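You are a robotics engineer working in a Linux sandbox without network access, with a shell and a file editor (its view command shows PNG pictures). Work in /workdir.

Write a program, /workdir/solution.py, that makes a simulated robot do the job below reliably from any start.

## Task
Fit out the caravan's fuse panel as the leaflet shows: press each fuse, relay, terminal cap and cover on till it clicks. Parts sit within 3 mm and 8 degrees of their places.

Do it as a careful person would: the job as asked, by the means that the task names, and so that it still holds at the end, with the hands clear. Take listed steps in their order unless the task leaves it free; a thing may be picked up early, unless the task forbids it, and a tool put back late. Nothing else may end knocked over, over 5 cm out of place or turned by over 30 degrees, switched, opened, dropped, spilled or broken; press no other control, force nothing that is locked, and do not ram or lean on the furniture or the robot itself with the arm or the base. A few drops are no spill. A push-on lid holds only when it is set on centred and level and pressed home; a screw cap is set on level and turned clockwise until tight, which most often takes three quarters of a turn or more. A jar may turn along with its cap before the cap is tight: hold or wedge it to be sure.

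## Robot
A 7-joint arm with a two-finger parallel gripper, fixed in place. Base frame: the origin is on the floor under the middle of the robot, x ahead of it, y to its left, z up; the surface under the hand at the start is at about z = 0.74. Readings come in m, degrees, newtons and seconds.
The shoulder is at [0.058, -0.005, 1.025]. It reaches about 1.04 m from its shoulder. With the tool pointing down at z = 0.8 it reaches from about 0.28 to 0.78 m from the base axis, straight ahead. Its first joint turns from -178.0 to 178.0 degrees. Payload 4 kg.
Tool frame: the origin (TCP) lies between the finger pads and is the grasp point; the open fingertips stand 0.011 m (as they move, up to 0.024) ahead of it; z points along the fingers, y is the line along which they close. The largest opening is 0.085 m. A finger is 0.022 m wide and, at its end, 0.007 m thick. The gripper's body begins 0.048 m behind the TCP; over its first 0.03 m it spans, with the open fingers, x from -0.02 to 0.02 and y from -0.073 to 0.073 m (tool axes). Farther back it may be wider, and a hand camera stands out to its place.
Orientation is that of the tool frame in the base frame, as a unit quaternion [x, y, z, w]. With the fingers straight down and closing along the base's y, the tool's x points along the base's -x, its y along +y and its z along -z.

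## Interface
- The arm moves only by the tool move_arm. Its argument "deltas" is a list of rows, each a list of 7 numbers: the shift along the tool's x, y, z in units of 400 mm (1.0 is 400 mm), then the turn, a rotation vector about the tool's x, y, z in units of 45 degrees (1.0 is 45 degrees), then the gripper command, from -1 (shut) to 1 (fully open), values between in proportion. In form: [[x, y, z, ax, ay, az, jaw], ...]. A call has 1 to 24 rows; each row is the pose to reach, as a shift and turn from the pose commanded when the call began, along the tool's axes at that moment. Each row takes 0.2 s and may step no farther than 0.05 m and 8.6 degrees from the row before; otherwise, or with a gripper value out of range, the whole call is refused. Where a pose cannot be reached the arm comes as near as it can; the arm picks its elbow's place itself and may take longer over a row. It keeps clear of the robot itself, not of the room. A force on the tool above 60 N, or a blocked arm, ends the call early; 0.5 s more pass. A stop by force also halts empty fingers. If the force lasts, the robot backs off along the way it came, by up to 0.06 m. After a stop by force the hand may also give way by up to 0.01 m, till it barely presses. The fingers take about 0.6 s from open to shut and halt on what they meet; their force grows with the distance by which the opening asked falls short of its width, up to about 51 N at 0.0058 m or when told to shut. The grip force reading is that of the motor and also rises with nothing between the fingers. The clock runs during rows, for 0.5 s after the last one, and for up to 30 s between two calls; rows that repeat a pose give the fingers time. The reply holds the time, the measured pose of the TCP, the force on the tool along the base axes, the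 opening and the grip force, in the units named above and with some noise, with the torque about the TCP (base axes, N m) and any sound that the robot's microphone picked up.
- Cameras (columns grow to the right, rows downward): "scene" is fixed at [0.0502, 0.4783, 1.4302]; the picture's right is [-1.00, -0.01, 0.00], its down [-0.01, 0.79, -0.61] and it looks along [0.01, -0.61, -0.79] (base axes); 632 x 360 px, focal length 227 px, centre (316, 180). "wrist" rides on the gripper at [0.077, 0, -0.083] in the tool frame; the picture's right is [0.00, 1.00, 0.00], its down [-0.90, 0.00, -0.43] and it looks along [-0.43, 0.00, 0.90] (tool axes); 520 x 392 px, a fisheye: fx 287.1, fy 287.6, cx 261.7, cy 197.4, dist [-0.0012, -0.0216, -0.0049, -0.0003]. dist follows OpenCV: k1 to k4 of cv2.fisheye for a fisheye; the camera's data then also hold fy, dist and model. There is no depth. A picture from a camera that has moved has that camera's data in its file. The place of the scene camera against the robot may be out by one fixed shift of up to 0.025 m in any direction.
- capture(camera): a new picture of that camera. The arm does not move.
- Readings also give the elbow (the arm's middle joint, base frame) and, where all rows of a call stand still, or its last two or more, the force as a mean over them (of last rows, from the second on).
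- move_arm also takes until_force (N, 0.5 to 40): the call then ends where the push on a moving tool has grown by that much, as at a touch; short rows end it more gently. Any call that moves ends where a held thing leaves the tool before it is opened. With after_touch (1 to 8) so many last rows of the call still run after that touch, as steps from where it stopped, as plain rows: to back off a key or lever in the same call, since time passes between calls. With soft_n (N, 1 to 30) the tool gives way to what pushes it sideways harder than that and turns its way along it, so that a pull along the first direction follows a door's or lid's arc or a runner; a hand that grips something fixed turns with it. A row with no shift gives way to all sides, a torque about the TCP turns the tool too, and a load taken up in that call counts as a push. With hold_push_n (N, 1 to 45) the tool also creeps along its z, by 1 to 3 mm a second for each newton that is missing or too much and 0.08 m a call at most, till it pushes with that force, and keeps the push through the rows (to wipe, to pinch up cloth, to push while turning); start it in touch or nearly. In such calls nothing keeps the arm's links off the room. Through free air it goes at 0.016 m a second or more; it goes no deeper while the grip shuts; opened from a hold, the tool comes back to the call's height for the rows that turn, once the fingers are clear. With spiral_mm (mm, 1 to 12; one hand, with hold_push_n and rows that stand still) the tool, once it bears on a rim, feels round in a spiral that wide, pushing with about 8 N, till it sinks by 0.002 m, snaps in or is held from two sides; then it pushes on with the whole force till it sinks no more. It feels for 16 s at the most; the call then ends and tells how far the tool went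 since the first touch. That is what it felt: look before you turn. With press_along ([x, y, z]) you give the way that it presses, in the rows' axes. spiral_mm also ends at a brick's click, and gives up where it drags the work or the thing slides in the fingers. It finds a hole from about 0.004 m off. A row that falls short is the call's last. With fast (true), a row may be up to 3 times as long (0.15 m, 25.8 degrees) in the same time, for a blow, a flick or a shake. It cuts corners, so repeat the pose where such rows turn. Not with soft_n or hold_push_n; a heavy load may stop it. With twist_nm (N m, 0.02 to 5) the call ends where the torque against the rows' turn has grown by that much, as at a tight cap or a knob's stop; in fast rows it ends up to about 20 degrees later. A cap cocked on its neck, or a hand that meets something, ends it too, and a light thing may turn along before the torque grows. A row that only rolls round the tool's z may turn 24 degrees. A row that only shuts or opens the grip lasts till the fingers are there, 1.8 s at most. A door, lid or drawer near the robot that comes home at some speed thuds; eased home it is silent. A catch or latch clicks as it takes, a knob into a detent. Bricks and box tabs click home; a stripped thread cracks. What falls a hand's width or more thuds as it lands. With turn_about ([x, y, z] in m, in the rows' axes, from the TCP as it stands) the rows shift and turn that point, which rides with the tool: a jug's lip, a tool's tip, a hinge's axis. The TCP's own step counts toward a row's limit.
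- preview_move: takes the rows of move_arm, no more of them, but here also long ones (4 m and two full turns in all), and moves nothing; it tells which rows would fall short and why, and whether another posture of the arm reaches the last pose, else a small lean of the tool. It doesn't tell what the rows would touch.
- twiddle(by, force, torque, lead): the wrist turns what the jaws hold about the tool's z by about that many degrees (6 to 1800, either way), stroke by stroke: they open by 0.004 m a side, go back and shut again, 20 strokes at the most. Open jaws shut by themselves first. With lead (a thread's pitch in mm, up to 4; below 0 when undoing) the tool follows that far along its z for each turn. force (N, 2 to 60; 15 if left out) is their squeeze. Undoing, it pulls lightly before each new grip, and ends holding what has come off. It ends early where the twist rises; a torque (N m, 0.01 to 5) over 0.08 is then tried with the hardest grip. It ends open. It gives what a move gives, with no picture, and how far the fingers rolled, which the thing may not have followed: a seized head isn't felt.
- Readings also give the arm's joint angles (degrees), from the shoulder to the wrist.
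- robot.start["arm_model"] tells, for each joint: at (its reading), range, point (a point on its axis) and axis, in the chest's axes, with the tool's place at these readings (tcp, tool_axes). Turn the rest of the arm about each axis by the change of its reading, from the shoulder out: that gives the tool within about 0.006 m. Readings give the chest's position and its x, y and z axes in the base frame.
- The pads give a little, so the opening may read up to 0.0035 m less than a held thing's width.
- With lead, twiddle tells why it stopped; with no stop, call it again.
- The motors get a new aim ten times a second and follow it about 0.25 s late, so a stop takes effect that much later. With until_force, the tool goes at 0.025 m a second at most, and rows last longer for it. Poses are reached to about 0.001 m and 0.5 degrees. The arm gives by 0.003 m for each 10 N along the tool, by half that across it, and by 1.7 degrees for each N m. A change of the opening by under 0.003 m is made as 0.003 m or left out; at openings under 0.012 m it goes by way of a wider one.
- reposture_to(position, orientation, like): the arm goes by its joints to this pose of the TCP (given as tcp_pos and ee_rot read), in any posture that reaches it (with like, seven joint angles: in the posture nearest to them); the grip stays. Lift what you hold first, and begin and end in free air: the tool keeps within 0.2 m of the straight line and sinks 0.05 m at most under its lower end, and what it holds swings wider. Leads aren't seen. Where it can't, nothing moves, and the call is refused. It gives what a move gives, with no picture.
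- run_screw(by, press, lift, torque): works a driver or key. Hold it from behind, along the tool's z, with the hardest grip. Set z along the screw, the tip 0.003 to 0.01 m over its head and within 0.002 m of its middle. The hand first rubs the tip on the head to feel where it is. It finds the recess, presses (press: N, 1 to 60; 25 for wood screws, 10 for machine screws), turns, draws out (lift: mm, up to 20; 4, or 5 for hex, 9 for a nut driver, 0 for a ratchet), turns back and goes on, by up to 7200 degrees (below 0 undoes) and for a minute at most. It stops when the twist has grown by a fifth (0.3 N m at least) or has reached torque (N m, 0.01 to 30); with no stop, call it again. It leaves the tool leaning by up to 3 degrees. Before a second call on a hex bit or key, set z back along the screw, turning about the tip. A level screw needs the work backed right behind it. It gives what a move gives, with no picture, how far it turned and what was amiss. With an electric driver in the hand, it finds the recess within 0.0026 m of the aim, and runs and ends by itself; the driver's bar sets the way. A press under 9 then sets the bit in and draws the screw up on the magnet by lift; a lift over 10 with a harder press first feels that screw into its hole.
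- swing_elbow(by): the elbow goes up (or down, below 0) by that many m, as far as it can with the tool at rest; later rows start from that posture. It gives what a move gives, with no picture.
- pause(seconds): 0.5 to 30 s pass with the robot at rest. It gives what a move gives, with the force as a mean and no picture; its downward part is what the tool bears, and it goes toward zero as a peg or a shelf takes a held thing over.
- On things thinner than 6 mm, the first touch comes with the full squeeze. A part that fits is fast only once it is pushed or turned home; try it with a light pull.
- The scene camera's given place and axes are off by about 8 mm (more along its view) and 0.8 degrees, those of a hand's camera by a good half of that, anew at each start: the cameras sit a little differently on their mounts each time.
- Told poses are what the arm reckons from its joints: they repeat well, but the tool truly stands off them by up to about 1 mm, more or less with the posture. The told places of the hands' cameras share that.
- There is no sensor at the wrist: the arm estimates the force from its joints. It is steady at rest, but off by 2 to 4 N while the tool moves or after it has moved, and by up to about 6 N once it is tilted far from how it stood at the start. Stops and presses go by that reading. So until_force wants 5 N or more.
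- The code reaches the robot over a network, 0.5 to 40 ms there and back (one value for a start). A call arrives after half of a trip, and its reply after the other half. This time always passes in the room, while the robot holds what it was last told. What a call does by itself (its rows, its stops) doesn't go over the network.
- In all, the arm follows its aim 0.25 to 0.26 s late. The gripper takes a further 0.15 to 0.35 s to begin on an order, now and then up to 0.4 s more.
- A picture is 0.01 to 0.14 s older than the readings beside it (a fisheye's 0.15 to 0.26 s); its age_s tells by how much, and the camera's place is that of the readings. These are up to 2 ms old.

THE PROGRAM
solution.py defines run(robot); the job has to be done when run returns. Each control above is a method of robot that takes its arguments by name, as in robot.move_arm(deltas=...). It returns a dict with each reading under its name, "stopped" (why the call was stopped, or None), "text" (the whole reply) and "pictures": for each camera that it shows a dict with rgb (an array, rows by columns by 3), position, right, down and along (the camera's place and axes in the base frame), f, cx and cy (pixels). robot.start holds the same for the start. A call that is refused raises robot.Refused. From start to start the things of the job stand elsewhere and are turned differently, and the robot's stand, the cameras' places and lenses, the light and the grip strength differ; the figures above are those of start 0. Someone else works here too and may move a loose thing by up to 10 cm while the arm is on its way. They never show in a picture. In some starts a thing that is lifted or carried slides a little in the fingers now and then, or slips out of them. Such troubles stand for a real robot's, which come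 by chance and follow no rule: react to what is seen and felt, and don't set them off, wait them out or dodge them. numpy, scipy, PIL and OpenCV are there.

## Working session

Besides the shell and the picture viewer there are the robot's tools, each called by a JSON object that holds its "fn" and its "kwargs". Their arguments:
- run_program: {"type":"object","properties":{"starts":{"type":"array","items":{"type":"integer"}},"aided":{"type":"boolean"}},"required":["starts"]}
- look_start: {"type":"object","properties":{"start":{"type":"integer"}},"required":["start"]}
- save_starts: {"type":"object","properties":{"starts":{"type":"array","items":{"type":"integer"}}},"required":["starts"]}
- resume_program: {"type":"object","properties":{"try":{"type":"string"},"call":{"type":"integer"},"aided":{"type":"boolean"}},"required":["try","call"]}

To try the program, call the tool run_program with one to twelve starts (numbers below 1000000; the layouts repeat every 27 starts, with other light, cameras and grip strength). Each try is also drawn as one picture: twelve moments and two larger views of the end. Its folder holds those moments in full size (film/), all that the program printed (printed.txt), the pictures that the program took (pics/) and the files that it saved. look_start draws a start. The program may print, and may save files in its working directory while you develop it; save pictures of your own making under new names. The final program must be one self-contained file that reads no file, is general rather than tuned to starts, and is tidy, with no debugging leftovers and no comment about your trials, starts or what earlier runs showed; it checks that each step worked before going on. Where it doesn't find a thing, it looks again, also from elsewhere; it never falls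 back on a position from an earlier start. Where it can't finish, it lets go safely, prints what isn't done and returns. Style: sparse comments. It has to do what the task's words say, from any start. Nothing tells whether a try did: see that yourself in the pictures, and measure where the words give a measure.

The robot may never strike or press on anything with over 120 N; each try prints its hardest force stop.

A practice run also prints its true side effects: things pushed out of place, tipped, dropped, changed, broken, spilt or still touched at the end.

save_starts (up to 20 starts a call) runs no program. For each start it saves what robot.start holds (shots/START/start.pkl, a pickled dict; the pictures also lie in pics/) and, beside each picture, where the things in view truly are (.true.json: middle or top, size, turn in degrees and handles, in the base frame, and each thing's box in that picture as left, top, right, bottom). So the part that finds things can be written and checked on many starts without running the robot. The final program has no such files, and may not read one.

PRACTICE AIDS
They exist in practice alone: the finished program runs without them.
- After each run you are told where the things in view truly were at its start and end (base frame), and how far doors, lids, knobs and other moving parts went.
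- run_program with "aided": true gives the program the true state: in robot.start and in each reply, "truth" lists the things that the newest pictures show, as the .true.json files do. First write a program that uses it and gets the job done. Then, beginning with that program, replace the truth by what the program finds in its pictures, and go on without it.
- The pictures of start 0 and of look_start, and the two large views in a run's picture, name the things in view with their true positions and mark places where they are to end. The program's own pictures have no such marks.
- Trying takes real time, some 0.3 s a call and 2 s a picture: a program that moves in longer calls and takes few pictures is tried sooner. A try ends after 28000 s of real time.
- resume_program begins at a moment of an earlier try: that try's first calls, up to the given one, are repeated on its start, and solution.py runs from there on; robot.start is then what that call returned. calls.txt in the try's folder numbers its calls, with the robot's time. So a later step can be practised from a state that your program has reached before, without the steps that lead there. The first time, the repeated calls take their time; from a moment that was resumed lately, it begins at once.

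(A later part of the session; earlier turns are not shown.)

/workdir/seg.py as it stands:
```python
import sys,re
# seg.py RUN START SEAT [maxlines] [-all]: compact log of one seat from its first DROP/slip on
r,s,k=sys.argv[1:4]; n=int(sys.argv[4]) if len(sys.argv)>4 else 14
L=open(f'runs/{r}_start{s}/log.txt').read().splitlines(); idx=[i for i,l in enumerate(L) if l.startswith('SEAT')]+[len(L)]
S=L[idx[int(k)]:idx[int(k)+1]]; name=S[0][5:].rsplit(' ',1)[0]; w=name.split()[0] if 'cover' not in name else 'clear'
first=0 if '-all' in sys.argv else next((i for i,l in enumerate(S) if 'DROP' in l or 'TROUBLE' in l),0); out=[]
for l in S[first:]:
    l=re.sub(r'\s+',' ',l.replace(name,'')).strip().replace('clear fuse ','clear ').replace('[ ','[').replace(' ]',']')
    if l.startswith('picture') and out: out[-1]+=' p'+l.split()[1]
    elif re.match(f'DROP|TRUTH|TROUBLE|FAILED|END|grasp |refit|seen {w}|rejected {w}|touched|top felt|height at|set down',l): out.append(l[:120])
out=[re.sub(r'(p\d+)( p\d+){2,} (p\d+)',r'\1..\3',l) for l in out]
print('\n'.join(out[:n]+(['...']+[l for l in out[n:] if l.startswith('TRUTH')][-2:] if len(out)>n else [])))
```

View /workdir/v/a.png

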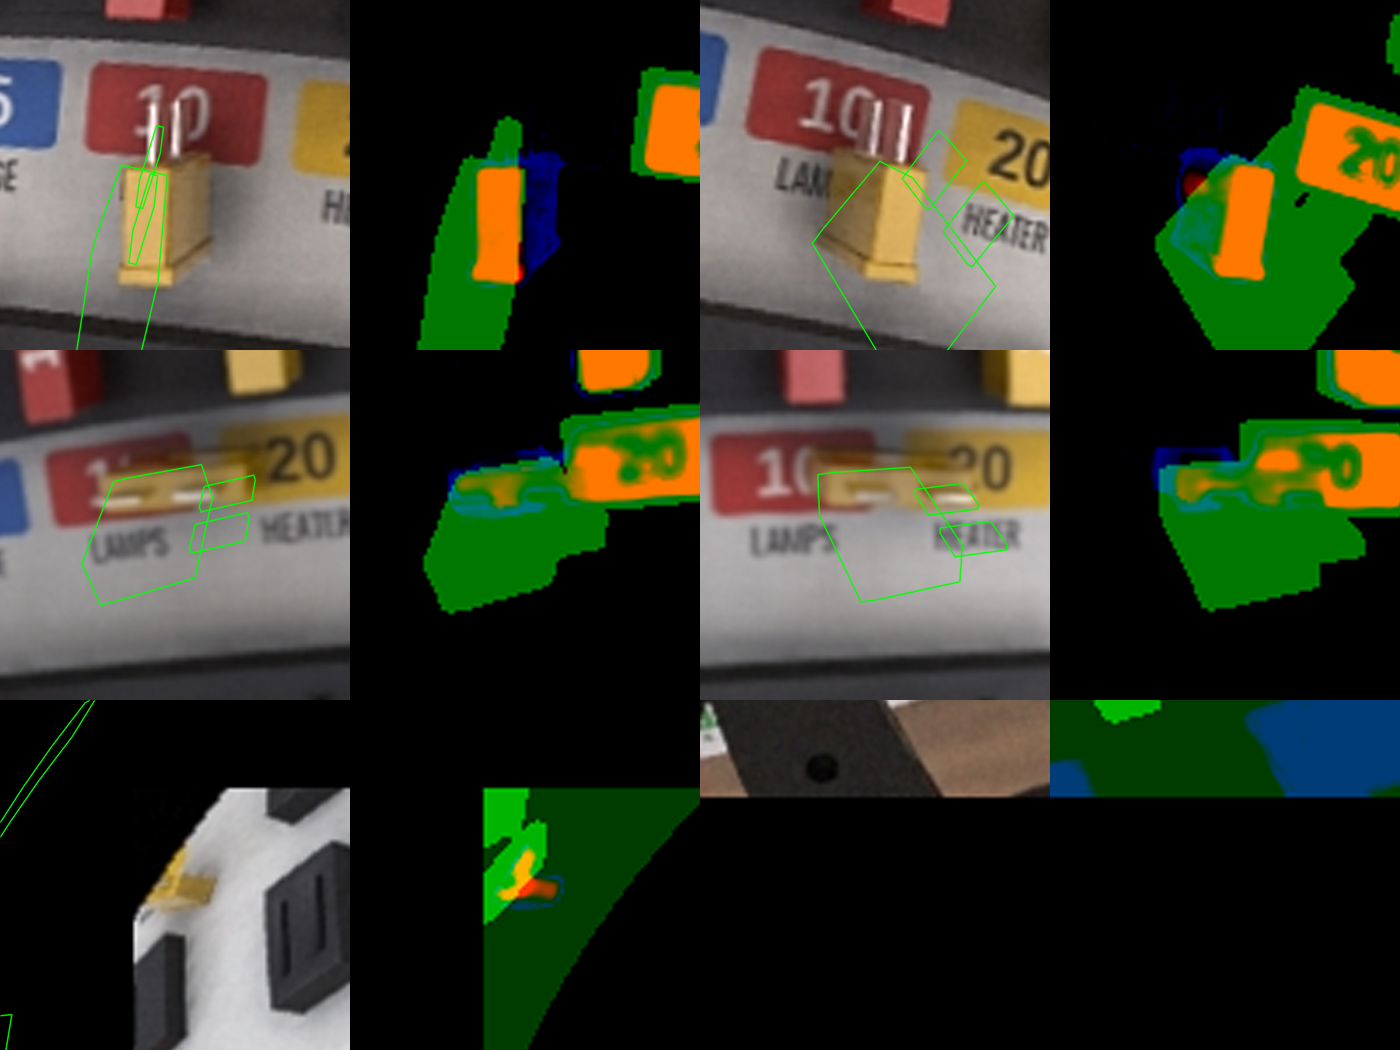

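```bash
cd /workdir && echo "== 20/12"; python3 seg.py 025 20 12 12; echo "== 1/4"; python3 seg.py 025 1 4 26 | cut -c1-110; echo "== 20/4"; python3 seg.py 025 20 4 20 | cut -c1-110
```

```text
== 20/12
TROUBLE a finger came down on something p183 p184
seen black relay at [0.3904 -0.0791 0.748] yaw -91.2 up [1. 0. 0.] q 0.92 n 4777 p185
refit black relay at [0.3905 -0.0805 0.748] yaw -91.1 up [1. 0. 0.] q 0.79 n 1787 moved [0.1406 -1.4362 0.]
grasp relay direct cost 4.3 axis 1 lean 65 roll -82 [0.391 -0.0547 0.7601] 0.033 True
height at grasp 7.053
TROUBLE a finger came down on something p186 p187
seen black relay at [0.3902 -0.0792 0.748] yaw -91.4 up [1. 0. 0.] q 0.89 n 4797 p188
refit black relay at [0.3909 -0.0812 0.748] yaw -90.9 up [1. 0. 0.] q 0.76 n 1772 moved [0.6614 -1.9796 0.]
grasp relay direct cost 6.3 axis 1 lean 65 roll -81 [0.3913 -0.0554 0.7601] 0.033 True
height at grasp 6.753
TROUBLE a finger came down on something p189 p190
seen black relay at [0.3904 -0.0791 0.748] yaw -91.6 up [1. 0. 0.] q 0.90 n 4761 p191
...
TRUTH black relay [0.387, -0.077, 0.748] 89 90 [0.74, 0.756]
TRUTH black relay [0.594, -0.101, 0.787] -90 2 [0.769, 0.804]
== 1/4
DROP 14.92 [0.4824 -0.3581 0.8275] [-0.0385 -0.0056 0.0875]
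TROUBLE deliberate drop p40 p41
seen yellow fuse at [0.4621 -0.4369 0.7709] yaw -41.0 up [1. 0. 0.05] q 0.80 n 2008 p42 p43
seen yellow fuse at [0.4632 -0.4352 0.7709] yaw -42.2 up [1. 0. 0.05] q 0.77 n 2547 p44
refit yellow fuse at [0.4637 -0.4348 0.7709] yaw -42.6 up [1. 0. 0.05] q 0.79 n 658 moved [0.5125 0.4808 0.]
grasp fuse to stage cost 4.1 axis 2 lean 0 roll -86 [0.4657 -0.4326 0.7926] 0.0285 True
height at grasp -1.106
TROUBLE the fingers did not close on it squarely p45 p46
seen yellow fuse at [0.4512 -0.4248 0.7709] yaw -28.9 up [1. 0. 0.05] q 0.76 n 2394 p47
refit yellow fuse at [0.4523 -0.4232 0.7709] yaw -27.2 up [1. 0. 0.05] q 0.78 n 630 moved [1.1155 1.4437 0.]
grasp fuse to stage cost 8.6 axis 2 lean 0 roll -70 [0.4537 -0.4206 0.7926] 0.0235 True
height at grasp 0.4944
TROUBLE the fingers did not close on it squarely p48 p49
seen yellow fuse at [0.447 -0.4142 0.7709] yaw 7.9 up [1. 0. 0.05] q 0.75 n 2497 p50
refit yellow fuse at [0.4477 -0.414 0.7709] yaw 6.2 up [1. 0. 0.05] q 0.84 n 699 moved [0.7003 0.2618 0.]
grasp fuse to stage cost 5.4 axis 1 lean 0 roll -127 [0.4477 -0.414 0.7926] 0.0291 True
height at grasp -1.395
set down at height -0.1945 p51
refit yellow fuse at [0.4175 -0.2474 0.7426] yaw -122.1 up [1. 0. 0.05] q 0.87 n 632 moved [-1.6963 -1.8148 0.
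grasp fuse direct cost 6.5 axis 1 lean 65 roll -90 [0.4287 -0.2295 0.7602] 0.0291 True
height at grasp -0.2367 p52
touched -6.792 over the mouth [0.3 0. -0.3]
top felt 6.6
END height 5 clicks 0
TROUBLE it did not click p53 p54
seen yellow fuse at [0.4795 -0.4104 0.7841] yaw -75.1 up [-0.01 0.02 -1.] q 0.51 n 2019 p55
...
== 20/4
DROP 7.227 [0.5441 -0.0358 0.8235] [-0.0136 -0.0058 0.0835]
TROUBLE deliberate drop p55 p56
seen yellow fuse at [0.549 -0.0206 0.7709] yaw 11.3 up [1. 0. 0.05] q 0.84 n 2278 p57
refit yellow fuse at [0.548 -0.0212 0.7709] yaw 11.6 up [1. 0. 0.05] q 0.71 n 640 moved [-0.9614 -0.5463 0.]
grasp fuse to stage cost 6.5 axis 1 lean 0 roll 14 [0.548 -0.0212 0.7926] 0.0241 True
height at grasp -0.6945
set down at height -0.09455 p58
refit yellow fuse at [0.3944 -0.0051 0.7426] yaw -90.3 up [1. 0. 0.05] q 0.90 n 605 moved [-0.5293 -1.8785 0.]
grasp fuse direct cost 6.5 axis 1 lean 65 roll -93 [0.3945 0.0159 0.7602] 0.0291 True
height at grasp -0.3367 p59
touched -5.798 over the mouth [-0.5 0.3 0.7]
top felt 6.8
END height 5.2 clicks 0
TROUBLE it did not click p60 p61
seen yellow fuse at [0.5795 -0.0425 0.7769] yaw -4.1 up [-0.01 -0.09 1.] q 0.59 n 1862 p62
refit yellow fuse at [0.5784 -0.0431 0.7769] yaw -3.7 up [-0.01 -0.09 1.] q 0.20 n 174 moved [-1.1184 -0.5974 
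TROUBLE it does not lie where it was expected p63 p64
seen yellow fuse at [0.5795 -0.0427 0.785] yaw -166.9 up [-0. -0.01 -1.] q 0.57 n 1897 p65
refit yellow fuse at [0.5778 -0.042 0.785] yaw -167.5 up [-0. -0.01 -1.] q 0.08 n 192 moved [-1.6776 0.7109 0.
TROUBLE it does not lie where it was expected p66 p67
...
```

```bash
cd /workdir && ls && wc -l src/*
```

```text
Q0.pkl
ba.py
ba2.py
build.py
cal0.npy
cal0.pkl
crop.py
ctx.py
dev0.py
dv.py
e1.py
e10.py
e11.py
e12.py
e13.py
e14.py
e15.py
e16.py
e17.py
e18.py
e19.py
e2.py
e20.py
e21.py
e3.py
e4.py
e5.py
e6.py
e7.py
e8.py
e9.py
ed.py
hv.py
lg.py
lg2.py
lib.py
lst.py
mkres.py
mont.py
o1.txt
o2.txt
obs.npy
or1.py
pics
runs
seg.py
shots
sl.py
solution.py
src
src_019
src_023
start0
sv.py
t1.py
t2.py
t3.py
t4.py
t5.py
t5h.py
t6.py
t7.py
t8.py
t9.py
v
x1.py
x2.py
x3.py
x4.py
x5.py
x6.py
xr.py
zoom.py
  138 src/00_geometry.py
  178 src/10_arm.py
   98 src/20_camera.py
   28 src/25_paint.py
  142 src/30_panel.py
  144 src/40_shapes.py
  260 src/50_scene.py
  271 src/60_planning.py
  364 src/70_job.py
   33 src/xbase.py
   50 src/xkin.py
 1706 total
```

```bash
cd /workdir && cat src/00_geometry* src/10_arm* src/20_camera*
```

```text
"""Fit out the caravan's fuse panel in the leaflet's order: fuses, relays, terminal caps, covers."""
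import heapq
import itertools
import pickle  # DBG
import time

import cv2
import numpy as np
from scipy.optimize import least_squares
from scipy.spatial import ConvexHull
from scipy.spatial.transform import Rotation

MM = 1e-3
UP = np.array([0.0, 0.0, 1.0])
DOWNWARD = np.diag([1.0, -1.0, -1.0])
LOG = []  # DBG
def log(*a): LOG.append(' '.join(np.array2string(x, precision=4, suppress_small=True, max_line_width=200) if isinstance(x, np.ndarray) else f'{x:.4g}' if isinstance(x, float) else str(x) for x in a)); (print(LOG[-1]) if __name__ == 'lib' else open('log.txt', 'a').write(LOG[-1] + '\n'))  # DBG


class Trouble(Exception):
    """A step did not work out."""


def unit(v):
    v = np.asarray(v, float)
    return v / np.maximum(np.linalg.norm(v, axis=-1, keepdims=True), 1e-12)


def wrap(degrees, period=360):
    return (degrees + period / 2) % period - period / 2


def heading(v):
    return np.degrees(np.arctan2(v[..., 1], v[..., 0]))


def bearing(degrees):
    return np.array([np.cos(np.radians(degrees)), np.sin(np.radians(degrees)), 0.0])


def angle_between(a, b):
    return np.degrees(np.arccos(np.clip(np.sum(unit(a) * unit(b), axis=-1), -1, 1)))


def turn(x=0.0, y=0.0, z=0.0):
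    return cv2.Rodrigues(np.radians([float(x), float(y), float(z)]))[0]


def turn_vector(R):
    return Rotation.from_matrix(R).as_rotvec(degrees=True)


def frame(p=(0, 0, 0), R=np.eye(3)):
    T = np.eye(4)
    T[:3, :3], T[:3, 3] = R, p
    return T


def inverse(T):
    return frame(-T[:3, :3].T @ T[:3, 3], T[:3, :3].T)


def apply(T, points):
    return np.asarray(points) @ T[:3, :3].T + T[:3, 3]


def shifted(T, by):
    return frame(T[:3, 3] + by, T[:3, :3])


def raised_to(T, z):
    return frame([T[0, 3], T[1, 3], z], T[:3, :3])


def nudged(T, step):
    """T moved by six numbers along its own axes: millimetres, then degrees."""
    return T @ frame(np.asarray(step[:3]) * MM, turn(*step[3:]))


def hand_axes(twist, lean=0.0, toward=0.0):
    """Tool axes: fingers down with the camera at bearing `twist`, then swung by `lean` toward a bearing."""
    return turn(*(lean * bearing(toward - 90))) @ turn(z=twist) @ DOWNWARD


def swing_and_twist(R):
    swing = unit(np.cross(-UP, R[:, 2])) * angle_between(-UP, R[:, 2])
    return swing, heading(turn(*-swing) @ R[:, 0])


def box(x, y, z):
    """A box from three ranges in millimetres, as its low and high corner."""
    return np.array([x, y, z], float).T * MM


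def span(middle, size):
    return middle - size / 2, middle + size / 2


def extent(points):
    return np.array([points.min(0), points.max(0)])


def corners(b):
    return np.array(list(itertools.product(*b.T)))


def walls(b):
    return [np.where(np.arange(3) == axis, b[side], b) for axis in (0, 1) for side in (0, 1)]


def box_distance(b, points):
    d = np.abs(points - b.mean(0)) - (b[1] - b[0]) / 2
    return np.linalg.norm(np.maximum(d, 0), axis=-1) + np.minimum(d.max(-1), 0)


def box_blocks(b, points, eye, margin=0.15 * MM):
    """Which of the points are hidden from the eye by the box."""
    d = eye - points
    d = np.where(np.abs(d) < 1e-9, 1e-9, d)
    low, high = (b[0] + margin - points) / d, (b[1] - margin - points) / d
    enter, leave = np.minimum(low, high).max(-1), np.maximum(low, high).min(-1)
    return (enter < leave) & (leave > 0) & (enter < 1)


def lattice(b, pitch):
    axes = [np.linspace(low, high, int(np.ceil((high - low) / pitch)) + 1) for low, high in b.T]
    return np.stack(np.meshgrid(*axes), -1).reshape(-1, 3)


def box_skin(b, pitch):
    points = lattice(b, pitch)
    return points[box_distance(b, points) > -1e-9]


def hull_skin(cloud, pitch):
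    points, planes = lattice(extent(cloud), pitch), ConvexHull(cloud).equations
    depth = -(points @ planes[:, :3].T + planes[:, 3]).max(1)
    return points[(depth > -0.25 * pitch) & (depth < 0.7 * pitch)]
FULL_OPENING = 0.085
PAD_HALF_WIDTH = 0.011


def fingertip(opening):
    """How far the fingertips stand ahead of the TCP."""
    return np.interp(opening, np.array([0, 10, 19, 30, 43, 60, 85]) * MM,
                     np.array([24.1, 24.4, 24.3, 23.7, 22.2, 18.8, 11.0]) * MM)


def finger_boxes(opening):
    gap, tip = opening / MM / 2, fingertip(opening) / MM
    right = [box((-11, 11), (gap, gap + 7), (tip - 38, tip)),
             box((-8, 8), (gap + 7, gap + 12.5), (tip - 38, tip - 7)),
             box((-14, 14), (gap, gap + 29), (tip - 48, tip - 35)),
             box((-20, 20), (0, (gap + 29 + 70) / 2), (-48, tip - 45))]
    return right + [np.sort(b * [1, -1, 1], axis=0) for b in right]


HAND_BOXES = [box((-21, 21), (-73, 73), (-90, -46)),
              box((-38, 38), (-42, 42), (-145, -78)),
              box((-57, -30), (-24, 24), (-130, -88)),
              box((40, 104), (-21, 21), (-128, -78)),
              box((30, 86), (-49, 49), (-190, -118)),
              box((-46, 46), (-46, 46), (-355, -145))]


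class Arm:
    """The arm with its gripper; keeps track of the commanded pose, from which rows are counted."""

    def __init__(self, robot):
        self.robot = robot
        model = robot.start['arm_model']
        points, axes = np.array(model['point']) + robot.start['chest position'], np.array(model['axis'])
        self.shoulder = np.array([*points[0, :2], points[1, 2]])
        self.upper_arm = abs((points[3] - points[1]) @ axes[2])
        self.forearm = abs((points[5] - points[3]) @ axes[4])
        self.hand = abs((np.array(model['tcp']) + robot.start['chest position'] - points[5]) @ axes[6])
        self.limits = np.array(model['range'])
        self.clicks = 0
        self.read(robot.start)
        self.aim = self.pose
        self.asked_opening = min(self.opening, FULL_OPENING)

    def read(self, reply):
        self.reply = reply
        self.pose = frame(reply['tcp_pos'], Rotation.from_quat(reply['ee_rot']).as_matrix())
        self.force = np.array(reply.get('mean force', reply['wrist_force']))
        self.opening, self.joints = reply['grip_width'], np.array(reply['joint angles'])
        self.clicks += any(word in str(reply.get('heard', '')) for word in ('snap', 'click'))
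        log(f"    t{reply['time_s']} {reply['tcp_pos']} F{reply['wrist_force']} w{self.opening} g{reply['grip_force']} q{np.round(self.joints).astype(int).tolist()} {reply.get('heard', '')} {(reply['stopped'] or '')[:70]}")  # DBG

    def posture(self, T):
        """Joint angles with the elbow straight up (None if out of reach), and the elbow's place."""
        line = T[:3, 3] - self.hand * T[:3, 2] - self.shoulder
        a, b, d = self.upper_arm, self.forearm, np.linalg.norm(line)
        if not abs(a - b) < d < a + b:
            return None, None
        swivel = heading(line)
        bend = np.degrees(np.arccos((d * d - a * a - b * b) / (2 * a * b)))
        pitch = angle_between(line, UP) - np.degrees(np.arccos((a * a + d * d - b * b) / (2 * a * d)))
        M = (turn(z=swivel) @ turn(y=pitch + bend)).T @ T[:3, :3] * [-1, -1, 1]
        wrist = np.degrees([-np.arctan2(M[1, 2], M[0, 2]), np.arccos(np.clip(M[2, 2], -1, 1)),
                            -np.arctan2(M[2, 1], -M[2, 0])])
        elbow = self.shoulder + a * turn(z=swivel) @ turn(y=pitch) @ UP
        return np.array([swivel, pitch, 0, bend, *wrist]), elbow

    def roll(self, T):
        """The hand's twist counted from the camera facing outward, which is the middle of the last joint's range."""
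        return wrap(swing_and_twist(T[:3, :3])[1] - heading(T[:3, 3] - self.shoulder))

    def ease(self, T):
        """Degrees left before a joint's end or a singular posture; below zero the pose is not used."""
        q, _ = self.posture(T)
        if q is None:
            return -90.0
        roll = self.roll(T)
        last_joint = roll + 0.6 * wrap(q[6] - roll)  # the elbow takes over a share of the turn
        return min(q[3] - 16, self.limits[3, 1] - 4 - q[3], 80 - abs(q[4]), q[5] - 10,
                   self.limits[5, 1] - 8 - q[5], 162 - max(abs(roll), abs(last_joint)))

    def above(self, T, by):
        """The pose raised by so much, or as far as the arm easily reaches."""
        least = min(-2, self.ease(T) - 3)
        return next(S for S in (shifted(T, k * by * UP) for k in np.linspace(1, 0, 7)) if self.ease(S) > least)

    def between(self, A, B, step, via=()):
        """Poses from A to B; the hand rolls the way that keeps the last joint off its ends."""
        (swing_a, twist_a), (swing_b, twist_b) = swing_and_twist(A[:3, :3]), swing_and_twist(B[:3, :3])
        spin = wrap(twist_b - twist_a)
        if abs(spin) > 20:
            spin = self.roll(B) - self.roll(A) + wrap(heading(B[:3, 3] - self.shoulder) - heading(A[:3, 3] - self.shoulder))
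        turned = np.linalg.norm([*(swing_b - swing_a), spin]) * (1 + 0.1 * np.linalg.norm(swing_a + swing_b) / 90)
        line = np.array([A[:3, 3], *via, B[:3, 3]])
        covered = np.r_[0, np.cumsum(np.linalg.norm(np.diff(line, axis=0), axis=1) + 1e-9)]
        n = int(np.ceil(max(covered[-1] / step, turned / 8, 1)))
        return [frame([np.interp(k * covered[-1], covered, values) for values in line.T],
                      turn(*(swing_a + k * (swing_b - swing_a))) @ hand_axes(twist_a + k * spin))
                for k in np.arange(1, n + 1) / n]

    def send(self, poses, **options):
        """Runs the poses as rows. Returns False if a call ended early."""
        jaw = float(np.clip(2 * self.asked_opening / FULL_OPENING - 1, -1, 1))
        for first in range(0, len(poses), 24):
            chunk = poses[first:first + 24]
            steps = [inverse(self.aim) @ T for T in chunk]
            rows = [[*map(float, S[:3, 3] / 0.4), *map(float, turn_vector(S[:3, :3]) / 45), jaw] for S in steps]
            try:
                self.read(self.robot.move_arm(deltas=rows, **options))
            except self.robot.Refused as refusal:
                raise Trouble(f'a move was refused ({refusal})')
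            self.aim = chunk[-1]
            if self.reply['stopped'] or 'short' in self.reply['text']:
                log('    ended early:', self.reply['text'].split('elbow:')[1].split('chest pos')[0][24:300].replace('\n', ' '))  # DBG
                self.aim = self.pose
                return False
        return True

    def lag(self):
        return self.pose[:3, 3] - self.aim[:3, 3]

    def move(self, target, step=0.04, via=(), opening=None, **options):
        """A move that may meet something."""
        if opening is not None:
            self.asked_opening = opening
        return self.send(self.between(self.aim, target, step, via), **options)

    def go(self, target, step=0.04, via=(), opening=None):
        """A move through free air. Returns whether the tool got there."""
        start = self.aim
        if self.move(target, step, via, opening) and np.linalg.norm(self.lag()) > 2.2 * MM:
            self.send([target])  # a stretched arm takes longer to settle
        error = inverse(target) @ self.pose
        shift, twist = error[:3, 3] / MM, turn_vector(error[:3, :3])
        if np.linalg.norm(shift) > 5 or np.linalg.norm(twist) > 2.5:
            log('    missed by', np.round(shift, 1), np.round(twist, 1))  # DBG
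            if np.linalg.norm(self.force) < 7:
                self.aim = self.pose
            return False
        if np.linalg.norm(target[:3, 3] - start[:3, 3]) > 0.01:
            self.aim = nudged(self.aim, 0.25 * np.r_[shift, twist])
        return True

    def touch(self, target):
        """Goes slowly toward a pose until the tool meets something. Returns whether it did."""
        return not self.move(target, 0.004, until_force=6)

    def bear(self, pose, depth):
        """Aims below a pose in the way that the arm's give turns into a plain downward push."""
        outward = unit((pose[:3, 3] - self.shoulder) * [1, 1, 0])
        tilt = turn(*(0.058 * depth / MM * np.cross(UP, outward)))
        return self.move(frame(pose[:3, 3] - depth * (UP + 0.33 * outward), tilt @ pose[:3, :3]), 0.008)

    def grip(self, opening):
        self.asked_opening = opening
        self.send([self.aim])
        return self.opening

    def reposture(self, T):
        q, _ = self.posture(T)
        try:
            self.read(self.robot.reposture_to(
                position=[float(v) for v in T[:3, 3]],
                orientation=[float(v) for v in Rotation.from_matrix(T[:3, :3]).as_quat()],
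                like=None if q is None else [float(v) for v in np.clip(q, *self.limits.T)]))
        except self.robot.Refused as refusal:
            raise Trouble(f'a change of posture was refused ({refusal})')
        arrived = np.linalg.norm(self.pose[:3, 3] - T[:3, 3]) < 0.003
        self.aim = T if arrived else self.pose
        return arrived

    def raise_elbow(self):
        """Brings the elbow back up where it has drifted to the side."""
        if abs(self.joints[2]) > 40:
            try:
                self.read(self.robot.swing_elbow(by=0.3))
            except self.robot.Refused:
                pass
CAMERA_PLACE, CAMERA_AXIS = np.array([0.077, 0, -0.083]), unit([-0.43, 0, 0.9])


class View:
    """A wrist picture with the camera's place, corrected by how the camera sits on its mount."""

    def __init__(self, picture, tool, opening, mount):
        self.rgb = picture['rgb'].astype(np.float32)
        self.focal = np.array([picture['f'], picture.get('fy', picture['f'])])
        self.centre = np.array([picture['cx'], picture['cy']])
        self.dist = np.array(picture['dist'])
        axes = np.array([picture['right'], picture['down'], picture['along']]).T
        self.told = frame(picture['position'], Rotation.from_matrix(axes).as_matrix())
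        self.tool, self.opening = tool, opening
        self.remount(mount)

    def remount(self, mount):
        self.pose = nudged(self.told, mount)
        self.eye = self.pose[:3, 3]
        height, width = self.rgb.shape[:2]
        rows, columns = np.mgrid[:height, :width]
        self.lens = np.hypot(columns - self.centre[0], rows - self.centre[1]) < 0.97 * self.focal[0]
        self.lens[:2] = self.lens[-2:] = self.lens[:, :2] = self.lens[:, -2:] = False
        hand = [apply(self.tool, box_skin(b, 0.012)) for b in finger_boxes(self.opening) + HAND_BOXES[:1]]
        self.clear = (self.lens & ~self.covered(hand, 2 if np.any(mount) else 15)).astype(np.float32)

    def covered(self, clouds, margin):
        """The pixels that convex point clouds cover, with a margin."""
        mask = np.zeros(self.rgb.shape[:2], np.uint8)
        for points in clouds:
            points = points[angle_between(points - self.eye, self.pose[:3, 2]) < 80]
            if len(points) > 2:
                outline = cv2.convexHull(self.project(points).astype(np.float32))
                cv2.fillConvexPoly(mask, np.round(outline * 8).astype(np.int32), 1, shift=3)
        return cv2.dilate(mask, cv2.getStructuringElement(cv2.MORPH_ELLIPSE, (2 * margin + 1,) * 2)) > 0

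    def project(self, points, pose=None):
        pose = self.pose if pose is None else pose
        local = (points - pose[:3, 3]) @ pose[:3, :3]
        radius = np.hypot(local[..., 0], local[..., 1]) + 1e-12
        theta = np.minimum(np.arctan2(radius, local[..., 2]), 1.45)
        bent = theta * np.polyval([*self.dist[::-1], 1], theta * theta)
        return local[..., :2] * (bent / radius)[..., None] * self.focal + self.centre

    def rays(self, pixels):
        xy = (np.asarray(pixels, float) - self.centre) / self.focal
        bent = np.linalg.norm(xy, axis=-1, keepdims=True) + 1e-12
        theta = bent
        for _ in range(6):
            theta = bent / np.polyval([*self.dist[::-1], 1], theta * theta)
        return np.concatenate([xy / bent * np.sin(theta), np.cos(theta)], -1) @ self.pose[:3, :3].T

    def on_level(self, pixels, z):
        rays = self.rays(pixels)
        return self.eye + rays * (z - self.eye[2]) / np.minimum(rays[..., 2:], -1e-3)

    def shows(self, points):
        return sample(self.clear, self.project(points)) > 0.99


def sample(image, pixels, mode=cv2.INTER_LINEAR):
    count = pixels.size // 2
    flat = np.zeros((count // 512 + 1, 512, 2), np.float32)
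    flat.reshape(-1, 2)[:count] = pixels.reshape(-1, 2)
    values = cv2.remap(image, flat, None, mode, borderMode=cv2.BORDER_REPLICATE)
    return values.reshape(-1, *image.shape[2:])[:count].reshape(pixels.shape[:-1] + image.shape[2:])


def grid(middle, half, pitch):
    """Level points around a middle; columns run along x and rows along y."""
    steps = np.arange(-round(half / pitch), round(half / pitch) + 1) * pitch
    x, y = np.meshgrid(steps, steps)
    return np.stack([x, y, 0 * x], -1) + middle


def find_edges(view, points, tangents, reach, darker=None):
    """Searches across each model edge for the picture's edge. Returns pixels, normals and contrasts."""
    pixels = view.project(points)
    along = unit(view.project(points + 0.2 * MM * tangents) - pixels)
    normals = along[:, ::-1] * [1, -1]
    if darker is not None:
        normals *= np.sign(np.sum(normals * (view.project(points + 0.2 * MM * darker) - pixels), -1, keepdims=True))
    offsets = np.arange(-reach - 1, reach + 1.01, 0.5)
    line = pixels[:, None] + offsets[:, None] * normals[:, None]
    profile = sum(sample(view.rgb, line + k * along[:, None], cv2.INTER_CUBIC) for k in (-1, 0, 1)) / 3
    slope = profile[:, 2:] - profile[:, :-2]
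    strength = np.linalg.norm(slope, axis=-1) if darker is None else np.maximum(-slope.sum(-1), 0)
    before, here, after = strength[:, :-2], strength[:, 1:-1], strength[:, 2:]
    peaks = (here >= before) & (here >= after)
    best = np.argmax(peaks * np.sqrt(here) * np.exp(-(offsets[2:-2] / (reach + 0.5)) ** 2), 1)
    pick = np.arange(len(best)), best
    offset = offsets[2:-2][best] + 0.25 * (before - after)[pick] / np.minimum((before - 2 * here + after)[pick], -1e-6)
    return pixels + np.clip(offset, -reach, reach)[:, None] * normals, normals, here[pick] * peaks[pick]


def soften(errors, scale):
    """Residuals whose squares grow only logarithmically, so that stray edges count little."""
    return np.sign(errors) * scale * np.sqrt(np.log1p((errors / scale) ** 2))
```

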